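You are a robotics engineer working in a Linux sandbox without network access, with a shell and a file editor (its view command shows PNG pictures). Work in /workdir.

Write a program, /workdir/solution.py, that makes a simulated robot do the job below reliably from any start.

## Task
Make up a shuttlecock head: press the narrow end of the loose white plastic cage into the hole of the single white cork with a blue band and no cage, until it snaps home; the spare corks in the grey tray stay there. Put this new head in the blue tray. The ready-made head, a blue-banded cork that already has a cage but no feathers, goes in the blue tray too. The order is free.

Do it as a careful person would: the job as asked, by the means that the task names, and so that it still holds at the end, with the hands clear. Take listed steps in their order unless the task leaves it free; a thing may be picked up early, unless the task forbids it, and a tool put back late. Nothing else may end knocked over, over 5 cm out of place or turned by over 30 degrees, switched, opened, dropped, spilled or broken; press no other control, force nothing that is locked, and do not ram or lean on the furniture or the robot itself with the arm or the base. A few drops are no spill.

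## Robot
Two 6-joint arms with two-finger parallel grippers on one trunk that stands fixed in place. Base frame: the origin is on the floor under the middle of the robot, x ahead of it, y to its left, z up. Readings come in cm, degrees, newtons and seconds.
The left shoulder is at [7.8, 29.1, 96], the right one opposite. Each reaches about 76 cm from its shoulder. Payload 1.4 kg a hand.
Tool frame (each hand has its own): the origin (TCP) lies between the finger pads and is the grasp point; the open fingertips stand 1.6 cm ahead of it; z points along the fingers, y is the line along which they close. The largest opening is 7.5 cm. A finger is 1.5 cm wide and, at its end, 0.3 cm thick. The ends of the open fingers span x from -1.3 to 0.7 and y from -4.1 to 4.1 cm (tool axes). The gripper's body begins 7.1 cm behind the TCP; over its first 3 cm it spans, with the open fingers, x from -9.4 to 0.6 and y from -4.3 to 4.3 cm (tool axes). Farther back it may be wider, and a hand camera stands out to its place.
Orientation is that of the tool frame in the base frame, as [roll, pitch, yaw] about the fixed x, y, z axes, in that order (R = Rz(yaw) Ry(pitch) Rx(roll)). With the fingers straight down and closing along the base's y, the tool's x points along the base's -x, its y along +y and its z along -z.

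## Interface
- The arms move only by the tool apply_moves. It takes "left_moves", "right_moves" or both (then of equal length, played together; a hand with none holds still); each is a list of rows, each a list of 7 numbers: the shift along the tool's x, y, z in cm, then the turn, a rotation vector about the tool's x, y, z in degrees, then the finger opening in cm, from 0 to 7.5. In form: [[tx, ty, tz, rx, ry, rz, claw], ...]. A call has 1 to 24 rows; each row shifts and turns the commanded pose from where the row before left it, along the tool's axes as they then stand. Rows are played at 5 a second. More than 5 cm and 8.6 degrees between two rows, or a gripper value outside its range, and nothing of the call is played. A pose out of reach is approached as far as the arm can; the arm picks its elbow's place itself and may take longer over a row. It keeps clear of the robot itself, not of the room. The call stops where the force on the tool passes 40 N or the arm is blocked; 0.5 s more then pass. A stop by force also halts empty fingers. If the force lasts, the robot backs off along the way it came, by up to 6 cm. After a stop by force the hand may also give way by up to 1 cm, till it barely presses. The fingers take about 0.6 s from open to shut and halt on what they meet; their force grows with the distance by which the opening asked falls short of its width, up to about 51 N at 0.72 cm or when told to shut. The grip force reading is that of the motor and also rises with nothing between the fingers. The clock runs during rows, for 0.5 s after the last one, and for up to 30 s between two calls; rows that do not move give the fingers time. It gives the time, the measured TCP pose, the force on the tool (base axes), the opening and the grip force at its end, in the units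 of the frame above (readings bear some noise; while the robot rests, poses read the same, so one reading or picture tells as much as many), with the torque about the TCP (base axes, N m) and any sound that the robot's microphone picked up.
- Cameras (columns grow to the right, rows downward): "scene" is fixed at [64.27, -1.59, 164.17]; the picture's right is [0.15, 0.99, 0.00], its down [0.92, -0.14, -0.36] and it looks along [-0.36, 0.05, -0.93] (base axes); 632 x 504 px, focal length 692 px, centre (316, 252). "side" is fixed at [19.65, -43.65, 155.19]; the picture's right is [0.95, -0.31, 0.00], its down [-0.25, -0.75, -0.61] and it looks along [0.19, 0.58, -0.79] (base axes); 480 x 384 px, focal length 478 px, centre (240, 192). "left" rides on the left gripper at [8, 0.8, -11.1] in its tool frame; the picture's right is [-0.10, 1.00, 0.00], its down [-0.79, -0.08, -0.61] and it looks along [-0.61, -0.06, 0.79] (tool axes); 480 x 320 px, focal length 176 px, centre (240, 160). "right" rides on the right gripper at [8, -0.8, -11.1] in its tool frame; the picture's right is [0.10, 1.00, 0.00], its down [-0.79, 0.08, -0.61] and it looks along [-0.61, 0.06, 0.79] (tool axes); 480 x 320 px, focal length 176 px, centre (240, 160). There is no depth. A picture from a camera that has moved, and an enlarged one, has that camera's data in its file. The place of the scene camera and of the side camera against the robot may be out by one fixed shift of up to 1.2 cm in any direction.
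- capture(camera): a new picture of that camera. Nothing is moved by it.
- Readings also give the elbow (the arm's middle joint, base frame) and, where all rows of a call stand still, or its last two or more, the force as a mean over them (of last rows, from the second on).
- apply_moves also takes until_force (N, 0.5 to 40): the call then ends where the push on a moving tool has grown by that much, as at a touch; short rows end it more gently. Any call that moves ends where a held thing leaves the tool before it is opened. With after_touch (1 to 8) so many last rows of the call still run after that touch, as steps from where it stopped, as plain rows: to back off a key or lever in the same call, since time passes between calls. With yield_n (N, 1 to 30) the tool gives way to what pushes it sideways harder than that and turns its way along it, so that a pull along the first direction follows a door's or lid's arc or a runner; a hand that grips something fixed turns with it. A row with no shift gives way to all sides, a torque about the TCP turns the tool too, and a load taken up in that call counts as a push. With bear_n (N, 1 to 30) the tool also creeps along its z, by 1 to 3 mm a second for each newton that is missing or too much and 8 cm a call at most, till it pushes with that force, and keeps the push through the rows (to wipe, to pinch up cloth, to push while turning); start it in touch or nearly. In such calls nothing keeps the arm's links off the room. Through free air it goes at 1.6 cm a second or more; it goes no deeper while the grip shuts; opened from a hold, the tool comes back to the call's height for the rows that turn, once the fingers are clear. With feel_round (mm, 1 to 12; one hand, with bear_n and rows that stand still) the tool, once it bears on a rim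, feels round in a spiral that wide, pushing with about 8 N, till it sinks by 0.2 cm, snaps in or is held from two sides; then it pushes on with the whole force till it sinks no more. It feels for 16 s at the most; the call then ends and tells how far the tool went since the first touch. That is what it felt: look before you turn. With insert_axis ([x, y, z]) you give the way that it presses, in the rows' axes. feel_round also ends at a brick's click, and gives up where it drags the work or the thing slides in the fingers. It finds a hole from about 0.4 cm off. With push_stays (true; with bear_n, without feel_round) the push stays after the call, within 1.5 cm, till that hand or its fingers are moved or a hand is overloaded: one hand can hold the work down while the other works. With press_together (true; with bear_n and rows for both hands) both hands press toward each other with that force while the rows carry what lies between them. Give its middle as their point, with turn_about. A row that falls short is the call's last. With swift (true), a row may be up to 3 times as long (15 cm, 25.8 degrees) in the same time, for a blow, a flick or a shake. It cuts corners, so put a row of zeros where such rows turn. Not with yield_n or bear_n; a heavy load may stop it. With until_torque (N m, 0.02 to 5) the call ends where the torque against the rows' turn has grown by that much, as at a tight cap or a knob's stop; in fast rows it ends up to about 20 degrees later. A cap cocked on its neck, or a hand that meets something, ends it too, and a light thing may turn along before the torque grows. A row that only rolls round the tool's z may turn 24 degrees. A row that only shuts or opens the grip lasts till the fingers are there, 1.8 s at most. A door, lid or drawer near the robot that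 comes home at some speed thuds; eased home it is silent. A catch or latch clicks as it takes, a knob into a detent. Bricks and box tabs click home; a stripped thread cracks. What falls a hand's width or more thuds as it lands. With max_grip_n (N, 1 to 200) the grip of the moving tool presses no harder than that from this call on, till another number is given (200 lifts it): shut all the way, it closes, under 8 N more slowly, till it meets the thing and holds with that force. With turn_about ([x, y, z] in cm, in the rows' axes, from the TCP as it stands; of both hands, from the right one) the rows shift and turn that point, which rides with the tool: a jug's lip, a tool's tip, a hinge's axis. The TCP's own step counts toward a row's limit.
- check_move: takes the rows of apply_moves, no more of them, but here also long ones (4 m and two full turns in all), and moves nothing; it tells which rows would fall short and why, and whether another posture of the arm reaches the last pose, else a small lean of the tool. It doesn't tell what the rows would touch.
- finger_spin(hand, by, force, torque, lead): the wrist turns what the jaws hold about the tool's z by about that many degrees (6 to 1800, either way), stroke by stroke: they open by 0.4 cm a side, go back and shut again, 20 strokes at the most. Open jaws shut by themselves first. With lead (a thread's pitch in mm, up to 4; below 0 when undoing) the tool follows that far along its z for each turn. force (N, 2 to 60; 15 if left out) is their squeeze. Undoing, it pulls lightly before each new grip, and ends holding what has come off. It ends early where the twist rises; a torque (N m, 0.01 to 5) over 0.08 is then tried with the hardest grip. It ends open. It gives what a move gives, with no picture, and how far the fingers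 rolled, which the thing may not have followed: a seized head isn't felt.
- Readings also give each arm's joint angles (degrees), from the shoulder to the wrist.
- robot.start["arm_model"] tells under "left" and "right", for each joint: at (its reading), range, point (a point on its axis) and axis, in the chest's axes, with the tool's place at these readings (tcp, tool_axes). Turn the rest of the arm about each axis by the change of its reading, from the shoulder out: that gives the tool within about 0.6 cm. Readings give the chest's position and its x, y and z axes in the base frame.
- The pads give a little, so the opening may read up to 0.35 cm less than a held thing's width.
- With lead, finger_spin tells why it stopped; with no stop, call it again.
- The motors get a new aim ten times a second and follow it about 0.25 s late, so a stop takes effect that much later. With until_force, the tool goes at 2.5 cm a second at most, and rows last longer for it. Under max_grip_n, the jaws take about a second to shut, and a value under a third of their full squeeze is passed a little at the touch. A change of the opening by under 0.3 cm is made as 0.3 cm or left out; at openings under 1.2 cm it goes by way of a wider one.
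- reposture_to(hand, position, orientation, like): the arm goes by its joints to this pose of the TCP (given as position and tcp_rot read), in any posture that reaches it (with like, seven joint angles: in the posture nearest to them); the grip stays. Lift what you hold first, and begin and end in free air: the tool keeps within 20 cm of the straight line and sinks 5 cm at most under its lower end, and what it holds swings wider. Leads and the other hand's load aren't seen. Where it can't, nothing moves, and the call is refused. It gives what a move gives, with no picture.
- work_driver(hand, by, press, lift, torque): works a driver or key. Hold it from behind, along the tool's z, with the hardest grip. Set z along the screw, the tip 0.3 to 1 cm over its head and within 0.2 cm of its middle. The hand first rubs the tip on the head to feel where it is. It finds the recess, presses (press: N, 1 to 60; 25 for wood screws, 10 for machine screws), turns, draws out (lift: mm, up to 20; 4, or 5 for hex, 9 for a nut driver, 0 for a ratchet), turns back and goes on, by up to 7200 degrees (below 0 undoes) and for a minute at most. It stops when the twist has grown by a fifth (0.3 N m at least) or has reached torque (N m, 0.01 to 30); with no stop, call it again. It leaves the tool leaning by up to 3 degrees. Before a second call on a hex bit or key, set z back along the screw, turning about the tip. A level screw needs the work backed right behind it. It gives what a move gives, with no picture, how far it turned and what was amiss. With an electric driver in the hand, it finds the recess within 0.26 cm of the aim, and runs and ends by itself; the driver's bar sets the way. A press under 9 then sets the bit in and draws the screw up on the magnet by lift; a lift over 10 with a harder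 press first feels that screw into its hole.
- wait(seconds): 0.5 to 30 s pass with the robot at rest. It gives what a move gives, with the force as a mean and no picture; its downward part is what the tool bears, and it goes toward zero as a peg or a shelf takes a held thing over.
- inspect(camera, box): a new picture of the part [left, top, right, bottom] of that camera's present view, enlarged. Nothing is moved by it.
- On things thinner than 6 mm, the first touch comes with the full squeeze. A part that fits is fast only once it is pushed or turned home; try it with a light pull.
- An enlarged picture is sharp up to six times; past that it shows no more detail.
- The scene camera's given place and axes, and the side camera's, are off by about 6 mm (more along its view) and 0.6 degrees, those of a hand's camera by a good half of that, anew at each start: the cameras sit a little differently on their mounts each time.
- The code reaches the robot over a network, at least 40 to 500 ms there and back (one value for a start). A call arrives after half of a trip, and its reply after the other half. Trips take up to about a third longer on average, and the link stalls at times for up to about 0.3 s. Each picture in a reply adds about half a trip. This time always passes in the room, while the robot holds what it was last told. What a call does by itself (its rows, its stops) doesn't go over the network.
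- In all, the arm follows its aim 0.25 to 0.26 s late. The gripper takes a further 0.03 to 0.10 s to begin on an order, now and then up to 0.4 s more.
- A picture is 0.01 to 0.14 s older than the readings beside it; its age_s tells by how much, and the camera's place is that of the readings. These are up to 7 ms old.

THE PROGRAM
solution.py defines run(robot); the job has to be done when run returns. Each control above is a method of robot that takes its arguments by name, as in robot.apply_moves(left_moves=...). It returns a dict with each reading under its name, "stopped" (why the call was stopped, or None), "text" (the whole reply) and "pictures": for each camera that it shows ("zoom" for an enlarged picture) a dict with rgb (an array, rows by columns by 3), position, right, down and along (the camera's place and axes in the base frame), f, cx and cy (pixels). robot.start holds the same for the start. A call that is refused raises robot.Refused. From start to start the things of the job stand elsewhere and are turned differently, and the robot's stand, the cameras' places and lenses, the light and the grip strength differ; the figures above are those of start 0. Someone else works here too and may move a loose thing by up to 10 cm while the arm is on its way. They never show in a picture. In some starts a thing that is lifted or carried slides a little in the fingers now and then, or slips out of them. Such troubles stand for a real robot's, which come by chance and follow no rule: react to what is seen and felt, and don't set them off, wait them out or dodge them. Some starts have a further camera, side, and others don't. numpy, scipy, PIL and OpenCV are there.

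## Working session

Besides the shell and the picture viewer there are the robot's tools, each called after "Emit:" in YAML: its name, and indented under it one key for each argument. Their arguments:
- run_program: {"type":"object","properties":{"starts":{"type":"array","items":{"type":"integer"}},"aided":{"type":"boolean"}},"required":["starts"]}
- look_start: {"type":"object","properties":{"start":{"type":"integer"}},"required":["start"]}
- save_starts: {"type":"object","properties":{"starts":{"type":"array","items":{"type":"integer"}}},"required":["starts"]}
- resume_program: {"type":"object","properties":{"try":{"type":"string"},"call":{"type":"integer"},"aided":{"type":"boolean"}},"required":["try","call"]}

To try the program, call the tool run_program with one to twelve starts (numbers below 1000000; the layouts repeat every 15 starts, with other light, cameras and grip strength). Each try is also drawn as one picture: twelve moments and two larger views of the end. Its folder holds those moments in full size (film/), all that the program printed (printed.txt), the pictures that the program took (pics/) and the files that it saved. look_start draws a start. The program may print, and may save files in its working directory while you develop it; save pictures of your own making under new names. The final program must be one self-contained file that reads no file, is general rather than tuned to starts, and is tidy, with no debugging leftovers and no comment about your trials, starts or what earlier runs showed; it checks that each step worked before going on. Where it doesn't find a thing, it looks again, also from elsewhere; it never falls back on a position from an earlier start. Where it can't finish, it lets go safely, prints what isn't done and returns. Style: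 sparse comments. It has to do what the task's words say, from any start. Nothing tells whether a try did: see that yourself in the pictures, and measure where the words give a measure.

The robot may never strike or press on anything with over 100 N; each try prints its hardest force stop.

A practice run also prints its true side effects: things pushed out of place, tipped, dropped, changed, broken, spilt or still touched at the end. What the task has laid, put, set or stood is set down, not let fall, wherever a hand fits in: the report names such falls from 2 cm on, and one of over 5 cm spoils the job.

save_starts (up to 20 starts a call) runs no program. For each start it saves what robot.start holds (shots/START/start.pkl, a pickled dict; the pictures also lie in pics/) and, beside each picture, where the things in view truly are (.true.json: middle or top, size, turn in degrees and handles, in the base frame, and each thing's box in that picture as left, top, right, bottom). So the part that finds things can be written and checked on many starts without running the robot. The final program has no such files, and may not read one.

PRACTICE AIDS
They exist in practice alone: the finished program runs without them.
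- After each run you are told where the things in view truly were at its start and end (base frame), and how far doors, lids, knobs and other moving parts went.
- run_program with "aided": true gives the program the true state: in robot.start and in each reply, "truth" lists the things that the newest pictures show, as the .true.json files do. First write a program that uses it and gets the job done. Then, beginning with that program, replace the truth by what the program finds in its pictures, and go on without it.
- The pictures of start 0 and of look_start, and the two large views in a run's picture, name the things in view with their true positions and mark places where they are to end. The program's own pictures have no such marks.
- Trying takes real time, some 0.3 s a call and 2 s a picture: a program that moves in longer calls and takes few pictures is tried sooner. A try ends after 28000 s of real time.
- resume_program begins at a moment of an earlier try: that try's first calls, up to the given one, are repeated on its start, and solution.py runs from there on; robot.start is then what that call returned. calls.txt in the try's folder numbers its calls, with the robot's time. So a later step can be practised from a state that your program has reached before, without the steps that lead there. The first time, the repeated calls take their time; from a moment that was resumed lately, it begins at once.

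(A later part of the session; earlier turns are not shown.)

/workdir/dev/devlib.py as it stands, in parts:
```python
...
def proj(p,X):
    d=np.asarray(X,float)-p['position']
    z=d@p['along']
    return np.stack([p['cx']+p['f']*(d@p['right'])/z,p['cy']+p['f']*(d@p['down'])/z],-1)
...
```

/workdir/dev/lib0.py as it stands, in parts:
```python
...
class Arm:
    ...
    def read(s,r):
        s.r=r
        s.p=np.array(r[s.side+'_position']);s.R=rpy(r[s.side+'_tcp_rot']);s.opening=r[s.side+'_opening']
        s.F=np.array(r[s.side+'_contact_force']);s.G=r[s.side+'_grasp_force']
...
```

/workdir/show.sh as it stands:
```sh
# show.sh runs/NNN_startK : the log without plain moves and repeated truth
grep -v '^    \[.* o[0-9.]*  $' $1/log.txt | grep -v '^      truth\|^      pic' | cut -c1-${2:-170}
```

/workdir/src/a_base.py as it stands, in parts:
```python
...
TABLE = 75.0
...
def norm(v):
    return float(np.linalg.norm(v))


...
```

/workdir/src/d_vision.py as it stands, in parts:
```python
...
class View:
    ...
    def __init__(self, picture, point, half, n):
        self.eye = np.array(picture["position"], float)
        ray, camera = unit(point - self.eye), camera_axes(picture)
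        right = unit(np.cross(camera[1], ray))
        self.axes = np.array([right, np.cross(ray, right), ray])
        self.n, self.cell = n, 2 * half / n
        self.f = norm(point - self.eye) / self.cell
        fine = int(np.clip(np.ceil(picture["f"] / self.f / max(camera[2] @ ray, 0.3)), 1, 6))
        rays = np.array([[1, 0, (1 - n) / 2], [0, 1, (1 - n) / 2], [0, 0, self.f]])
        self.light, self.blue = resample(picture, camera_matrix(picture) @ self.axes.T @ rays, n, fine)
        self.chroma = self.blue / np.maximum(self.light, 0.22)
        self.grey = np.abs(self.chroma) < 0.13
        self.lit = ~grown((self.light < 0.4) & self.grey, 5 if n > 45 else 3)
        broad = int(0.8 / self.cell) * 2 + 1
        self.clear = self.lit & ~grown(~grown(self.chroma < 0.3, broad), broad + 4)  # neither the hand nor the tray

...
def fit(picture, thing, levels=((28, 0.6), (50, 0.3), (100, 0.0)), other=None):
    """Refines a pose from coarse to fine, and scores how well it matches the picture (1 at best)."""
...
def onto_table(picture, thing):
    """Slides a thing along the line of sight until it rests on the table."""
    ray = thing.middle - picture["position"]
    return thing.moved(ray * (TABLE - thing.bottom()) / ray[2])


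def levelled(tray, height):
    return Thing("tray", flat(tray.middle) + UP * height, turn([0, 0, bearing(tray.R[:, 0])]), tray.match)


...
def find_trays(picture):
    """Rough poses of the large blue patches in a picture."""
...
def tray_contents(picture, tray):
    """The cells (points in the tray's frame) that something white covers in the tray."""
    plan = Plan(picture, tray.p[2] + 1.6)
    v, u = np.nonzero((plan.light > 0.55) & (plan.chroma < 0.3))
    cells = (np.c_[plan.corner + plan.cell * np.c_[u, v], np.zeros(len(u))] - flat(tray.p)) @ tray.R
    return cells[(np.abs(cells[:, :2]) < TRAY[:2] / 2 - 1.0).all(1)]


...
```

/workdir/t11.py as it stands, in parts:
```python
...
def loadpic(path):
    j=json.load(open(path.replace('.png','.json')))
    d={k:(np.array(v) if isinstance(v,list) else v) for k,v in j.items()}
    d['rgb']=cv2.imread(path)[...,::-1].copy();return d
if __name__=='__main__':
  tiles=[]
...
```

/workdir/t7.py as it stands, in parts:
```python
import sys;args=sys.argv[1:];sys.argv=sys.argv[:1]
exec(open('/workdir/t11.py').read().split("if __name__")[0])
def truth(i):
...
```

Emit:
run_program:
  starts: [4,2,6,14,7,9]
  aided: true

```text
start 4: the program ran to its end; ended at 311 s after 252 calls; force stops 0; side effects: none; picture: runs/022_start4/film.png
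truly, at the start (base frame, cm): blue-banded cork middle [59.6, 11.1, 76.1], turned 108.0 degrees; heads tray middle [39.7, -19.8, 76.7], turned 117.0 degrees; head cork middle [57.3, 16.1, 76.3], turned 84.0 degrees; stalk frame middle [45.0, 20.0, 77.0], turned -90.0 degrees; clear tape roll middle [57.7, -0.1, 75.7], turned -90.0 degrees; stalk frame middle [57.6, 18.7, 76.6], turned 84.0 degrees; feather middle [46.6, 48.0, 76.1], turned -140.0 degrees; feather middle [61.9, -17.0, 75.2], turned -98.0 degrees; feather middle [47.6, 48.1, 76.2], turned -145.0 degrees; feather middle [45.9, 48.3, 75.2], turned -170.0 degrees; feather middle [63.5, -16.7, 75.3], turned -85.0 degrees; feather middle [46.2, 50.0, 75.2], turned -172.0 degrees; feather middle [44.0, 52.5, 76.1], turned -122.0 degrees; feather middle [50.0, 48.8, 75.9], turned 173.0 degrees; feather middle [47.7, 49.9, 76.0], turned 165.0 degrees; feather middle [46.9, 51.4, 76.8], turned 175.0 degrees
truly, at the end (base frame, cm): blue-banded cork middle [38.7, -22.0, 76.7], turned 47.0 degrees; heads tray middle [40.1, -19.8, 76.7], turned 117.0 degrees; head cork middle [38.4, -18.0, 76.7], turned -31.0 degrees; feather middle [46.6, 48.0, 76.1], turned -140.0 degrees; feather middle [44.0, 52.5, 76.1], turned -122.0 degrees; feather middle [45.9, 48.3, 75.2], turned -170.0 degrees; feather middle [47.6, 48.1, 76.2], turned -145.0 degrees; feather middle [46.2, 50.0, 75.2], turned -172.0 degrees; feather middle [45.3, 51.6, 75.3], turned -170.0 degrees; feather middle [46.9, 51.4, 76.8], turned 175.0 degrees; feather middle [44.7, 52.7, 75.3], turned -168.0 degrees; feather middle [47.7, 49.9, 76.0], turned 165.0 degrees; feather middle [47.3, 50.5, 76.2], turned 126.0 degrees; stalk frame middle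 [40.0, -24.2, 77.1], turned -144.0 degrees; feather middle [49.3, 51.5, 76.9], turned -175.0 degrees; feather middle [50.0, 48.8, 75.9], turned 173.0 degrees
Both heads lie in the blue tray.
END in tray 2 area 25.0625 snapped True t 309.2 cpu 73

start 2: the program ran to its end; ended at 207 s after 150 calls; force stops 0; side effects: none; picture: runs/022_start2/film.png
truly, at the start (base frame, cm): blue-banded cork middle [35.1, 0.4, 76.1], turned 152.0 degrees; heads tray middle [39.4, -13.0, 76.7], turned -31.0 degrees; head cork middle [57.3, 16.1, 76.3], turned 84.0 degrees; stalk frame middle [45.0, 20.0, 77.0], turned -90.0 degrees; stalk frame middle [57.6, 18.7, 76.6], turned 84.0 degrees; feather middle [46.7, 48.0, 76.1], turned -140.0 degrees; feather middle [47.7, 48.1, 76.2], turned -145.0 degrees; feather middle [46.0, 48.3, 75.2], turned -170.0 degrees; feather middle [46.2, 50.0, 75.2], turned -172.0 degrees; feather middle [50.0, 48.8, 75.9], turned 173.0 degrees; feather middle [44.1, 52.5, 76.1], turned -122.0 degrees; feather middle [47.7, 49.9, 76.0], turned 165.0 degrees; feather middle [45.3, 51.6, 75.3], turned -170.0 degrees; feather middle [46.9, 51.4, 76.8], turned 175.0 degrees; feather middle [47.3, 50.5, 76.2], turned 126.0 degrees; feather middle [50.2, 49.9, 75.7], turned -177.0 degrees
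truly, at the end (base frame, cm): blue-banded cork middle [37.5, -11.6, 76.7], turned 177.0 degrees; heads tray middle [39.2, -12.8, 76.7], turned -31.0 degrees; head cork middle [43.2, -12.8, 76.7], turned -136.0 degrees; feather middle [46.7, 48.0, 76.1], turned -140.0 degrees; feather middle [44.1, 52.5, 76.1], turned -122.0 degrees; feather middle [46.0, 48.3, 75.2], turned -170.0 degrees; feather middle [47.7, 48.1, 76.2], turned -145.0 degrees; feather middle [46.2, 50.0, 75.2], turned -172.0 degrees; feather middle [45.3, 51.6, 75.3], turned -170.0 degrees; feather middle [46.9, 51.4, 76.8], turned 175.0 degrees; feather middle [44.7, 52.7, 75.3], turned -168.0 degrees; feather middle [47.7, 49.9, 76.0], turned 165.0 degrees; feather middle [47.3, 50.5, 76.2], turned 126.0 degrees; feather middle [46.9, 53.2, 76.7], turned 157.0 degrees; feather middle [44.4, 54.6, 75.2], turned -174.0 degrees; feather middle [49.3, 51.5, 76.9], turned -175.0 degrees
Both heads lie in the blue tray.
END in tray 2 area 24.3125 snapped True t 202.8 cpu 45

start 6: the program ran to its end; ended at 474 s after 377 calls; force stops 0; side effects: none; picture: runs/022_start6/film.png
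truly, at the start (base frame, cm): blue-banded cork middle [44.3, -3.7, 76.1], turned 71.0 degrees; heads tray middle [53.6, -27.3, 76.7], turned -7.0 degrees; head cork middle [62.3, 11.1, 76.3], turned 84.0 degrees; stalk frame middle [50.0, 15.0, 77.0], turned -90.0 degrees; stalk frame middle [62.6, 13.7, 76.6], turned 84.0 degrees; clear tape roll middle [62.7, -5.1, 75.7], turned -90.0 degrees; feather middle [51.6, 43.0, 76.1], turned -140.0 degrees; feather middle [50.9, 43.3, 75.2], turned -170.0 degrees; feather middle [52.6, 43.1, 76.2], turned -145.0 degrees; feather middle [66.9, -22.0, 75.2], turned -98.0 degrees; feather middle [51.2, 45.0, 75.2], turned -172.0 degrees; feather middle [49.0, 47.5, 76.1], turned -122.0 degrees
truly, at the end (base frame, cm): blue-banded cork middle [51.0, -27.3, 76.7], turned -56.0 degrees; heads tray middle [53.6, -27.3, 76.7], turned -7.0 degrees; head cork middle [57.1, -28.7, 76.7], turned 12.0 degrees; feather middle [49.0, 47.5, 76.1], turned -122.0 degrees; feather middle [49.7, 47.7, 75.3], turned -168.0 degrees; feather middle [50.3, 46.6, 75.3], turned -170.0 degrees; feather middle [50.9, 43.3, 75.2], turned -170.0 degrees; feather middle [51.6, 43.0, 76.1], turned -140.0 degrees; feather middle [49.4, 49.6, 75.2], turned -174.0 degrees; feather middle [51.9, 46.4, 76.8], turned 175.0 degrees; feather middle [51.2, 45.0, 75.2], turned -172.0 degrees; feather middle [51.9, 48.2, 76.7], turned 157.0 degrees; feather middle [52.6, 43.1, 76.2], turned -145.0 degrees; feather middle [50.6, 50.0, 76.2], turned 153.0 degrees; feather middle [52.3, 45.5, 76.2], turned 126.0 degrees; feather middle [52.7, 44.9, 76.0], turned 165.0 degrees
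Looking again, as nothing bears the cork.
Both heads lie in the blue tray.
END in tray 2 area 32.0625 snapped True t 471.4 cpu 96

start 14: the program ran to its end; ended at 533 s after 449 calls; force stops 0; side effects: none; picture: runs/022_start14/film.png
truly, at the start (base frame, cm): blue-banded cork middle [46.5, 2.0, 76.1], turned 6.0 degrees; heads tray middle [46.6, -26.1, 76.7], turned -49.0 degrees; head cork middle [57.3, 6.1, 76.3], turned 84.0 degrees; stalk frame middle [45.0, 10.0, 77.0], turned -90.0 degrees; clear tape roll middle [57.7, -10.2, 75.7], turned -90.0 degrees; stalk frame middle [57.6, 8.7, 76.6], turned 84.0 degrees; feather middle [46.7, 38.0, 76.1], turned -140.0 degrees; feather middle [47.7, 38.1, 76.2], turned -145.0 degrees; feather middle [46.0, 38.3, 75.2], turned -170.0 degrees; feather middle [61.9, -27.0, 75.2], turned -98.0 degrees; feather middle [46.2, 40.0, 75.2], turned -172.0 degrees; feather middle [44.1, 42.5, 76.1], turned -122.0 degrees; feather middle [63.5, -26.7, 75.3], turned -85.0 degrees; feather middle [50.0, 38.8, 75.9], turned 173.0 degrees; feather middle [47.7, 39.9, 76.0], turned 165.0 degrees; feather middle [46.9, 41.4, 76.8], turned 175.0 degrees
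truly, at the end (base frame, cm): blue-banded cork middle [45.0, -23.9, 76.7], turned 0.0 degrees; heads tray middle [46.0, -25.8, 76.7], turned -47.0 degrees; head cork middle [46.3, -29.2, 76.7], turned -14.0 degrees; feather middle [44.1, 42.5, 76.1], turned -122.0 degrees; feather middle [44.7, 42.7, 75.3], turned -168.0 degrees; feather middle [44.4, 44.6, 75.2], turned -174.0 degrees; feather middle [46.9, 41.4, 76.8], turned 175.0 degrees; feather middle [45.3, 41.6, 75.3], turned -170.0 degrees; feather middle [46.9, 43.2, 76.7], turned 157.0 degrees; feather middle [45.7, 45.0, 76.2], turned 153.0 degrees; feather middle [46.2, 40.0, 75.2], turned -172.0 degrees; feather middle [46.0, 38.3, 75.2], turned -170.0 degrees; feather middle [47.3, 40.5, 76.2], turned 126.0 degrees; feather middle [45.0, 47.5, 75.2], turned 167.0 degrees; feather middle [46.7, 38.0, 76.1], turned -140.0 degrees; feather middle [48.4, 44.3, 76.4], turned -154.0 degrees
Looking again, as a part was not found.
Looking again, as a part was not found.
Looking again, as a part was not found.
Looking again, as a part was not found.
Not done: 1 of the 2 heads were last seen in the blue tray.
END in tray 1 area 18.8125 snapped True t 532.8 cpu 176

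start 7: the program ran to its end; ended at 292 s after 202 calls; force stops 0; side effects: none; picture: runs/022_start7/film.png
truly, at the start (base frame, cm): blue-banded cork middle [34.5, -2.7, 76.1], turned 51.0 degrees; heads tray middle [31.6, -22.1, 76.7], turned 12.0 degrees; head cork middle [52.3, 11.1, 76.3], turned 84.0 degrees; stalk frame middle [40.0, 15.0, 77.0], turned -90.0 degrees; stalk frame middle [52.6, 13.7, 76.6], turned 84.0 degrees; clear tape roll middle [52.7, -5.2, 75.7], turned -90.0 degrees; feather middle [41.7, 43.0, 76.1], turned -140.0 degrees; feather middle [42.7, 43.1, 76.2], turned -145.0 degrees; feather middle [41.0, 43.3, 75.2], turned -170.0 degrees; feather middle [45.0, 43.8, 75.9], turned 173.0 degrees; feather middle [41.2, 45.0, 75.2], turned -172.0 degrees; feather middle [42.7, 44.9, 76.0], turned 165.0 degrees; feather middle [45.2, 44.9, 75.7], turned -177.0 degrees; feather middle [39.1, 47.5, 76.1], turned -122.0 degrees; feather middle [41.9, 46.4, 76.8], turned 175.0 degrees; feather middle [42.3, 45.5, 76.2], turned 126.0 degrees
truly, at the end (base frame, cm): blue-banded cork middle [34.2, -20.0, 76.7], turned -15.0 degrees; heads tray middle [31.6, -22.1, 76.7], turned 12.0 degrees; head cork middle [26.3, -23.6, 76.7], turned 21.0 degrees; feather middle [39.1, 47.5, 76.1], turned -122.0 degrees; feather middle [41.7, 43.0, 76.1], turned -140.0 degrees; feather middle [41.0, 43.3, 75.2], turned -170.0 degrees; feather middle [44.3, 46.5, 76.9], turned -175.0 degrees; feather middle [39.4, 49.6, 75.2], turned -174.0 degrees; feather middle [40.0, 52.5, 75.2], turned 167.0 degrees; stalk frame middle [28.8, -22.8, 77.1], turned 21.0 degrees; stalk frame middle [34.9, -22.5, 77.1], turned -178.0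 degrees; feather middle [47.3, 45.3, 75.2], turned 14.0 degrees; feather middle [56.9, -22.0, 75.2], turned -98.0 degrees; feather middle [58.5, -21.7, 75.3], turned -85.0 degrees; cork band middle [69.8, 40.2, 76.8], turned -90.0 degrees; black-banded cork middle [69.8, 40.2, 76.0], turned -90.0 degrees
Both heads lie in the blue tray.
END in tray 2 area 30.5625 snapped True t 291.8 cpu 54

start 9: the program ran to its end; ended at 276 s after 168 calls; force stops 0; side effects: none; picture: runs/022_start9/film.png
truly, at the start (base frame, cm): blue-banded cork middle [39.1, 7.7, 76.1], turned -158.0 degrees; heads tray middle [46.7, -15.5, 76.7], turned 161.0 degrees; head cork middle [57.3, 16.1, 76.3], turned 84.0 degrees; stalk frame middle [45.0, 20.0, 77.0], turned -90.0 degrees; clear tape roll middle [57.7, -0.1, 75.7], turned -90.0 degrees; feather middle [61.9, -17.0, 75.2], turned -98.0 degrees; feather middle [63.5, -16.7, 75.3], turned -85.0 degrees; stalk frame middle [57.6, 18.7, 76.6], turned 84.0 degrees; bare cork middle [64.4, 4.6, 76.3], turned -90.0 degrees; feather middle [46.6, 48.0, 76.1], turned -140.0 degrees; feather middle [47.6, 48.1, 76.2], turned -145.0 degrees; feather middle [45.9, 48.3, 75.2], turned -170.0 degrees
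truly, at the end (base frame, cm): blue-banded cork middle [44.1, -12.4, 76.6], turned -76.0 degrees; heads tray middle [46.7, -15.5, 76.7], turned 161.0 degrees; head cork middle [44.5, -15.8, 76.7], turned -80.0 degrees; feather middle [46.6, 48.0, 76.1], turned -140.0 degrees; feather middle [44.0, 52.5, 76.1], turned -122.0 degrees; feather middle [45.9, 48.3, 75.2], turned -170.0 degrees; feather middle [47.6, 48.1, 76.2], turned -145.0 degrees; feather middle [46.2, 50.0, 75.2], turned -172.0 degrees; feather middle [45.3, 51.6, 75.3], turned -170.0 degrees; feather middle [46.9, 51.4, 76.8], turned 175.0 degrees; feather middle [44.7, 52.7, 75.3], turned -168.0 degrees; feather middle [47.7, 49.9, 76.0], turned 165.0 degrees; feather middle [47.3, 50.5, 76.2], turned 126.0 degrees; feather middle [46.9, 53.2, 76.7], turned 157.0 degrees; feather middle [44.4, 54.6, 75.2], turned -174.0 degrees; feather middle [49.3, 51.5, 76.9], turned -175.0 degrees
Both heads lie in the blue tray.
END in tray 2 area 25.75 snapped True t 269.5 cpu 55
```

```bash
cd /workdir && cat > ends.py <<'E'
"""ends.py runs...: the tray in the last scene picture of each run"""
import sys;args=sys.argv[1:];sys.argv=sys.argv[:1]
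exec(open('/workdir/t11.py').read().split("if __name__")[0])
tiles=[]
for run in args:
    pic=loadpic(sorted(glob.glob(f'/workdir/{run}/pics/*_scene.png'),key=lambda f:int(f.split('/')[-1].split('_')[0]))[-1])
    tr=sorted([fit(pic,t,((40,2),(70,1))) for t in find_trays(pic)],key=lambda t:-t.match)
    t=levelled(onto_table(pic,tr[0]),TABLE);c=tray_contents(pic,t)
    k=int(11*pic['f']/norm(t.middle-pic['position']))
    u,v=proj(pic,t.middle).astype(int);im=np.pad(pic['rgb'],((k,k),(k,k),(0,0)))[v:v+2*k,u:u+2*k].copy()
    im=cv2.resize(im,(300,300),interpolation=cv2.INTER_CUBIC)
    cv2.putText(im,f'{run[5:]} {len(c)/16:.1f}',(3,15),0,.5,(255,255,0));tiles.append(im)
while len(tiles)%4:tiles.append(0*tiles[0])
cv2.imwrite('ends.png',np.vstack([np.hstack(tiles[i:i+4]) for i in range(0,len(tiles),4)])[...,::-1])
E
python3 ends.py runs/022_start* runs/021_start{1,5,6,8,2} runs/020_start3; for s in 14 6; do bash show.sh runs/022_start$s 150 | grep -v 'candidate\|  line\|  seat\|in line\|track\|closer\|pushed\|picked' | head -42; echo; done
```

```text
SURVEY <head [58.04 10.56 76.62] t79 y84 m0.97> <cork [47.02  4.52 76.58] t0 y167 m0.98> <cage [45.47 12.61 77.13] t1 y-123 m0.98> <tray [ 47.21 -23.5
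  held <head [ 2.09 -0.05  0.12] t99 y180 m0.97> grip at [-0.33 -0.03 -0.24] 1 spin 8.15 o 3.80
  tray plan (array([ 45.87, -21.76,  79.31]), array([-19.18, -39.59,  -6.98]), np.float64(0.5039222721821233))
  held <head [ 2.07 -0.03  0.15] t99 y179 m0.92> grip at [-0.35 -0.01 -0.22] 1 spin 8.58 o 3.80
  touched True above nominal -0.18
SURVEY <head [44.28 -1.41 76.59] t80 y47 m0.97> <cork [47.02  4.53 76.58] t0 y-146 m0.98> <cage [45.47 12.61 77.13] t1 y-122 m0.98> <tray [ 47.2  -23.
  held <head [2.1  0.18 0.38] t85 y-176 m0.91> grip at [-0.34  0.01  0.59] 1 spin 6.85 o 3.85
  tray plan (array([ 49.42, -24.82,  77.97]), array([ -1.55, -22.75,  42.68]), np.float64(1.3402357961963114))
  tray by hand <tray [ 46.05 -26.39  75.82] t6 y129 m0.96> shift [-1.37 -2.82 -1.01]
  tray by hand <tray [ 46.62 -25.9   75.68] t7 y130 m0.93> shift [ 0.33  0.46 -0.13]
  touched True above nominal -0.20
SURVEY <cork [47.01  4.52 76.58] t0 y121 m0.98> <cage [45.47 12.61 77.13] t1 y-122 m0.98> <tray [ 46.56 -23.25  77.  ] t0 y133 m0.96> area 10.94
  held <cork [-0.06 -0.03 -0.18] t179 y-121 m0.98> grip at [-0.06 -0.03 -0.33] 1 spin 20.69 o 2.55
  held <cork [-0.04 -0.02 -0.21] t179 y-123 m0.98> grip at [-0.04 -0.02 -0.36] 1 spin 20.67 o 2.55
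  touched True above nominal -0.20
  held <cork [-0.08 -0.02 -0.16] t179 y-106 m0.98> grip at [-0.08 -0.03 -0.31] 1 spin 20.65 o 2.55
SURVEY <cork [38.31 19.34 76.58] t1 y-136 m0.99> <cage [45.47 12.61 77.13] t1 y-133 m0.98> <tray [ 46.57 -23.25  77.  ] t0 y133 m0.96> area 10.88
  held <cage [ 0.09 -0.03  1.7 ] t165 y179 m0.97> grip at [-0.34 -0.03  0.11] 1 spin 21.39 o 3.80
  held <cage [ 0.08 -0.03  1.72] t165 y180 m0.99> grip at [-0.35 -0.02  0.13] 1 spin 21.42 o 3.80
  lift off <head [0.49 0.   2.36] t163 y180 m-0.10> False
    [267.8] l p[36.45 17.32 80.63] lag[ 0.67 -0.19  0.61] Fz2.1 o3.8  ['heard: snap']
  lift off <head [ 0.18 -0.02  2.62] t168 y180 m0.98> True
  tray plan (array([ 43.96, -20.49,  80.25]), array([-15.69, -37.89, -43.12]), np.float64(1.4970044989303029))
  tray by hand <tray [ 46.35 -26.37  76.23] t3 y131 m0.95> shift [-0.32 -3.1  -0.78]
  tray by hand <tray [ 46.31 -26.37  76.27] t2 y130 m0.95> shift [-0.08  0.04  0.04]
  touched True above nominal 0.73
SURVEY <tray [ 46.62 -23.31  77.  ] t0 y133 m0.96> area 19.25
SETBACK a part was not found
SURVEY <tray [ 46.61 -23.31  77.  ] t0 y133 m0.96> area 19.06
SETBACK a part was not found
SURVEY <tray [ 46.61 -23.31  77.  ] t0 y133 m0.96> area 19.06
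SETBACK a part was not found
SURVEY <tray [ 46.62 -23.32  77.  ] t0 y133 m0.96> area 18.81
SETBACK a part was not found

SURVEY <head [63.91 13.46 76.59] t80 y84 m0.97> <cork [45.67 -3.27 76.58] t2 y133 m0.98> <cage [51.36 15.52 77.12] t0 y169 m0.98> <tray [ 55.01 -26.8 
  held <head [ 2.35 -0.27  0.85] t102 y175 m0.97> grip at [-0.04 -0.04  0.35] 1 spin 4.96 o 3.85
  tray plan None
  held <head [ 2.34 -0.26  0.86] t102 y175 m0.97> grip at [-0.05 -0.03  0.36] 1 spin 4.21 o 3.85
  touched True above nominal 0.18
SURVEY <head [ 44.99 -10.96  76.56] t81 y54 m0.97> <cork [45.67 -3.27 76.58] t2 y132 m0.98> <cage [51.36 15.52 77.12] t0 y162 m0.98> <tray [ 55.02 -26
  held <head [2.36 0.05 0.73] t102 y-178 m0.97> grip at [-0.04 -0.01  0.24] 1 spin 8.92 o 3.76
  tray plan (array([ 57.2 , -26.12,  78.37]), array([  7.85, -23.32,  87.02]), np.float64(1.477608149683502))
  tray by hand <tray [ 54.18 -25.67  76.31] t3 y173 m0.93> shift [-0.81  1.03 -0.1 ]
  tray by hand <tray [ 54.1  -25.36  76.42] t3 y173 m0.93> shift [-0.02  0.22  0.11]
  touched True above nominal 0.51
SURVEY <cork [45.67 -3.27 76.58] t2 y130 m0.98> <cage [51.36 15.53 77.12] t0 y174 m0.98> <tray [ 55.01 -26.8   77.  ] t0 y173 m0.97> area 17.31
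  held <cork [-0.19  0.02  0.45] t179 y-2 m0.97> grip at [-0.19  0.02  0.3 ] 1 spin 11.84 o 2.61
  held <cork [-0.57  0.07  1.08] t179 y-123 m0.97> grip at [-0.57  0.07  0.93] 1 spin 11.81 o 2.61
  touched False above nominal -0.39
SETBACK nothing bears the cork
  held <cork [-0.58  0.07  1.07] t179 y-120 m0.97> grip at [-0.58  0.07  0.92] 1 spin 11.89 o 2.61
SURVEY <cage [51.36 15.53 77.12] t0 y175 m0.98> <tray [ 55.01 -26.8   77.  ] t0 y173 m0.97> area 17.38
  held <cork [-0.62  0.07  1.14] t179 y-119 m0.97> grip at [-0.62  0.07  0.99] 1 spin 11.94 o 2.61
  touched True above nominal -0.95
  held <cork [-0.53  0.11  1.03] t177 y-118 m0.96> grip at [-0.53  0.1   0.88] 1 spin 11.95 o 2.61
SURVEY <cork [ 44.32 -10.41  76.58] t2 y135 m0.98> <cage [51.36 15.52 77.12] t0 y177 m0.98> <tray [ 55.01 -26.8   77.  ] t0 y173 m0.97> area 17.19
  held <cork [-0.03  0.03  0.65] t180 y2 m0.97> grip at [-0.03  0.03  0.5 ] 1 spin 4.58 o 2.61
  held <cork [-0.36  0.05  1.22] t179 y137 m0.97> grip at [-0.36  0.05  1.07] 1 spin 4.64 o 2.61
  touched True above nominal -0.14
  held <cork [-0.43  0.07  1.29] t179 y158 m0.97> grip at [-0.43  0.07  1.14] 1 spin 4.67 o 2.61
SURVEY <cork [44.25  8.26 76.58] t1 y108 m0.98> <cage [51.36 15.53 77.12] t0 y161 m0.98> <tray [ 55.01 -26.8   77.  ] t0 y173 m0.97> area 17.25
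  held <cage [ 0.39 -0.04  1.85] t167 y179 m0.99> grip at [ 0.03 -0.03  0.24] 1 spin 6.79 o 3.83
  held <cage [ 0.41 -0.04  1.82] t167 y179 m0.99> grip at [ 0.04 -0.04  0.21] 1 spin 6.50 o 3.83
    [383.9] l p[42.62  7.52 81.04] lag[ 0.57 -0.37  1.  ] Fz3.6 o3.83  ['heard: snap']
  lift off <head [ 0.47 -0.04  2.74] t170 y178 m0.98> True
  tray plan None
  held <head [ 0.49 -0.04  2.71] t170 y179 m0.97> grip at [ 0.06 -0.03  0.3 ] 1 spin 6.82 o 3.83
  touched True above nominal 0.14
SURVEY <head [46.3  -2.95 76.56] t80 y16 m0.97> <tray [ 55.01 -26.8   77.  ] t0 y173 m0.97> area 17.25
  held <head [ 2.33 -0.05  0.34] t93 y179 m0.97> grip at [-0.12 -0.01  0.2 ] 1 spin 16.27 o 3.85
  tray plan (array([ 53.23, -27.  ,  79.8 ]), array([ 14.78, -38.46,  17.84]), np.float64(1.1091175669443678))
  tray by hand <tray [ 54.71 -26.99  76.94] t2 y173 m0.95> shift [-0.23 -0.2  -0.36]
  touched True above nominal -0.04
SURVEY <tray [ 55.02 -26.8   77.  ] t0 y173 m0.97> area 32.06
```

View /workdir/v/ends.png

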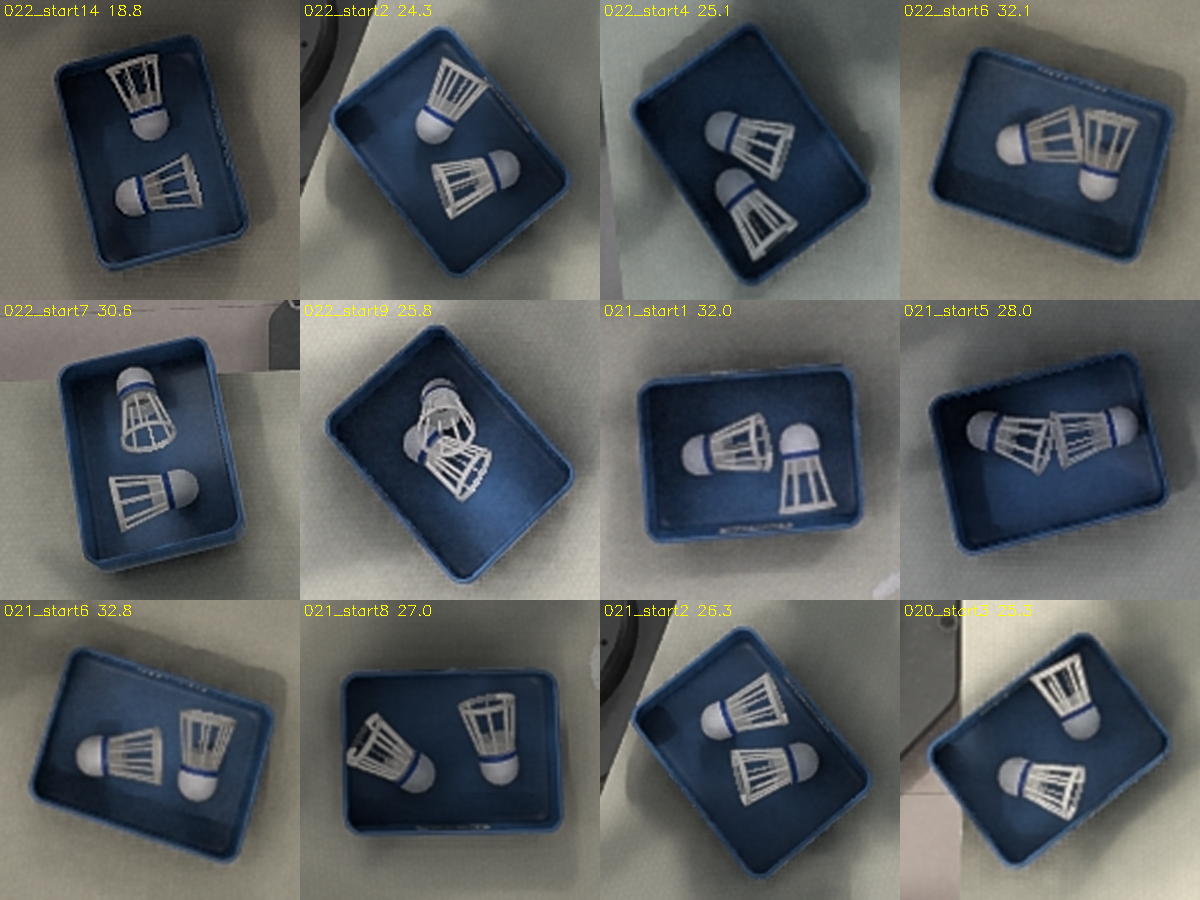

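```bash
cd /workdir && wc -l src/*.py dev/devlib.py && cat build.sh && cat src/a_base.py src/c_shapes.py
```

```text
   71 src/a_base.py
  191 src/b_arm.py
  112 src/c_shapes.py
  325 src/d_vision.py
  119 src/e_plan.py
  551 src/f_job.py
   26 dev/devlib.py
 1395 total
cd /workdir
cat src/a_base.py src/c_shapes.py src/d_vision.py src/b_arm.py src/e_plan.py src/f_job.py dev/devlib.py $1 > solution.py; python3 names.py solution.py
"""Makes up a shuttlecock head and lays it, with the ready-made one, in the blue tray.

Lengths are in cm, angles in degrees and forces in N. A pose is a point and a rotation matrix.
"""
from contextlib import suppress
from dataclasses import dataclass
from functools import lru_cache
from itertools import islice, product

import cv2
import numpy as np
from scipy.optimize import least_squares
from scipy.spatial.transform import Rotation

TABLE = 75.0
UP = np.array([0.0, 0.0, 1.0])
FINGERS_DOWN = np.diag([-1.0, 1.0, -1.0])
JOINT_STIFFNESS = np.radians([80, 80, 80, 10, 10, 10])  # N m a degree


class Setback(Exception):
    """A step did not work; the job is taken up again from a fresh look."""


# ---------------------------------------------------------------- geometry

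def norm(v):
    return float(np.linalg.norm(v))


def unit(v):
    return np.asarray(v, float) / max(norm(v), 1e-9)


def flat(v):
    return np.array([v[0], v[1], 0.0])


def heading(degrees):
    return np.array([np.cos(np.radians(degrees)), np.sin(np.radians(degrees)), 0.0])


def bearing(v):
    return float(np.degrees(np.arctan2(v[1], v[0])))


def angle(a, b):
    return float(np.degrees(np.arctan2(norm(np.cross(a, b)), np.dot(a, b))))


def turn(vector):
    return cv2.Rodrigues(np.radians(np.asarray(vector, float)))[0]


def turn_of(R):
    return Rotation.from_matrix(R).as_rotvec(degrees=True)


def swing(a, b):
    """The least rotation that takes direction a to b."""
    axis = np.cross(a, b)
    if norm(axis) < 1e-9:
        axis = np.cross(a, [0.6, 0.8, 0.1])
    return turn(unit(axis) * angle(a, b))


def hand_pose(yaw, lean=0.0, bank=0.0):
    """Fingers down, leaning forward along the yaw and banked to its left."""
    return turn([0, 0, yaw]) @ turn([0, -lean, 0]) @ turn([bank, 0, 0]) @ FINGERS_DOWN


# ---------------------------------------------------------------- shapes
# A part's origin is where cork and cage meet; its z runs from the cork to the cage's wide end.

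PEG, RING, CORK = 0.52, 3.25, 2.3
TRAY = np.array([15.0, 11.0, 3.5])
MIDDLE = {"cage": 1.6, "cork": -0.7, "head": 0.7, "tray": 2.0}
HALF = {"cage": 3.1, "cork": 2.1, "head": 4.0, "tray": 11.0}
RESTING = {"cork": (0, 28, 57, 78, 180), "cage": (0, 79, 180), "head": (0, 81, 180)}
PLASTIC, WHITE, BLUE, TAN, HOLE = range(5)
CHROMA = np.array([0.06, 0.07, 0.45, -0.2, -0.12])

# Bands round the axis: radius and height at one edge, the same at the other, paint, density.
CAGE_BANDS = [(0, -PEG, 0.6, -PEG, PLASTIC, 2.3), (0.6, -PEG, 0.6, 0, PLASTIC, 2.3), (0, 0.04, 1.21, 0.04, PLASTIC, 2.6),
              (1.21, 0, 1.34, 0.99, PLASTIC, 0.5), (1.76, 3.05, 1.9, 3.05, PLASTIC, 0.8),
              (1.83, 3.05, 1.92, 3.42, PLASTIC, 1.7), (1.85, 3.42, 1.99, 3.42, PLASTIC, 0.8)]
DOME = [(1.3 * np.sin(a), -1.0 - 1.3 * np.cos(a)) for a in np.linspace(0, np.pi / 2, 7)]
CORK_BANDS = [(*low, *high, WHITE, 1) for low, high in zip(DOME, DOME[1:])] + [
    (1.3, -1.0, 1.3, -0.47, WHITE, 1), (1.325, -0.47, 1.325, -0.03, BLUE, 1), (1.3, -0.03, 1.3, 0, WHITE, 1), (1.3, 0, 1.125, 0, WHITE, 1)]
CORK_TOP = [(1.125, 0, 0.59, 0, TAN, 1), (0.59, 0, 0, 0, HOLE, 1)]


def lathe(r0, z0, r1, z1, paint, density, step):
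    """Samples of a band; each is a point, its normal times its area, an area seen from all sides, and a paint."""
    m = int(np.ceil(np.hypot(r1 - r0, z1 - z0) / step))
    rings = []
    for i, t in enumerate((np.arange(m) + 0.5) / m):
        r, z = r0 + t * (r1 - r0), z0 + t * (z1 - z0)
        n = max(4, int(np.ceil(2 * np.pi * r / step)))
        a = (np.arange(n) + 0.38 * i) * 2 * np.pi / n
        c, s, k = np.cos(a), np.sin(a), density * 2 * np.pi * r / n / m
        rings.append(np.stack(np.broadcast_arrays(r * c, r * s, z, k * (z1 - z0) * c, k * (z1 - z0) * s, k * (r0 - r1), 0, paint), 1))
    return rings


def ribs(step):
    n = int(3.3 / step)
    t = (np.arange(n) + 0.5) / n
    strands = []
    for a, (out, side) in product(np.arange(8) * np.pi / 4, ((0.068, 0), (-0.068, 0), (0, 0.068), (0, -0.068))):
        r = 1.108 + 0.765 * t + out
        x, y = r * np.cos(a) - side * np.sin(a), r * np.sin(a) + side * np.cos(a)
        strands.append(np.stack(np.broadcast_arrays(x, y, 3.38 * t, 0, 0, 0, 0.155 / n, PLASTIC), 1))
    return strands


def block(size, step):
    """Samples of the top and the walls of a box."""
    n = np.ceil(size / step).astype(int)
    faces = []
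    for axis, sign in ((0, 1), (0, -1), (1, 1), (1, -1), (2, 1)):
        ticks = [[sign / 2] if i == axis else (np.arange(n[i]) + 0.5) / n[i] - 0.5 for i in range(3)]
        points = (np.stack(np.meshgrid(*ticks), -1).reshape(-1, 3) + UP / 2) * size
        rest = np.r_[np.eye(3)[axis] * sign * np.prod(size) / size[axis] / len(points), 0, BLUE]
        faces.append(np.c_[points, np.tile(rest, (len(points), 1))])
    return faces


@lru_cache(None)
def shape(kind, step):
    if kind == "tray":
        return np.vstack(block(TRAY, step))
    bands = {"cage": CAGE_BANDS, "cork": CORK_BANDS + CORK_TOP, "head": CAGE_BANDS + CORK_BANDS}[kind]
    return np.vstack([ring for band in bands for ring in lathe(*band, step)] + ([] if kind == "cork" else ribs(step)))


@dataclass(eq=False)
class Thing:
    kind: str
    p: np.ndarray
    R: np.ndarray
    match: float = 0.0

    @property
    def axis(self):
        return self.R[:, 2]

    @property
    def tilt(self):
        return angle(self.axis, UP)

    @property
    def upright(self):
        return self.tilt < 15

    @property
    def middle(self):
        return self.at(MIDDLE[self.kind])

    def at(self, height):
        return self.p + self.axis * height

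    def points(self):
        return shape(self.kind, 0.5)[:, :3] @ self.R.T + self.p

    def bottom(self):
        return float(self.points()[:, 2].min())

    def taken_for(self, kind):
        return Thing(kind, self.p, self.R, self.match)

    def moved(self, shift, twist=(0, 0, 0)):
        """The same thing shifted, and turned about its middle."""
        R = turn(twist) @ self.R
        return Thing(self.kind, self.middle + shift - R[:, 2] * MIDDLE[self.kind], R, self.match)

    def seen_from(self, p, R):
        return Thing(self.kind, R.T @ (self.p - p), R.T @ self.R, self.match)

    def carried(self, p, R):
        return Thing(self.kind, R @ self.p + p, R @ self.R, self.match)
```

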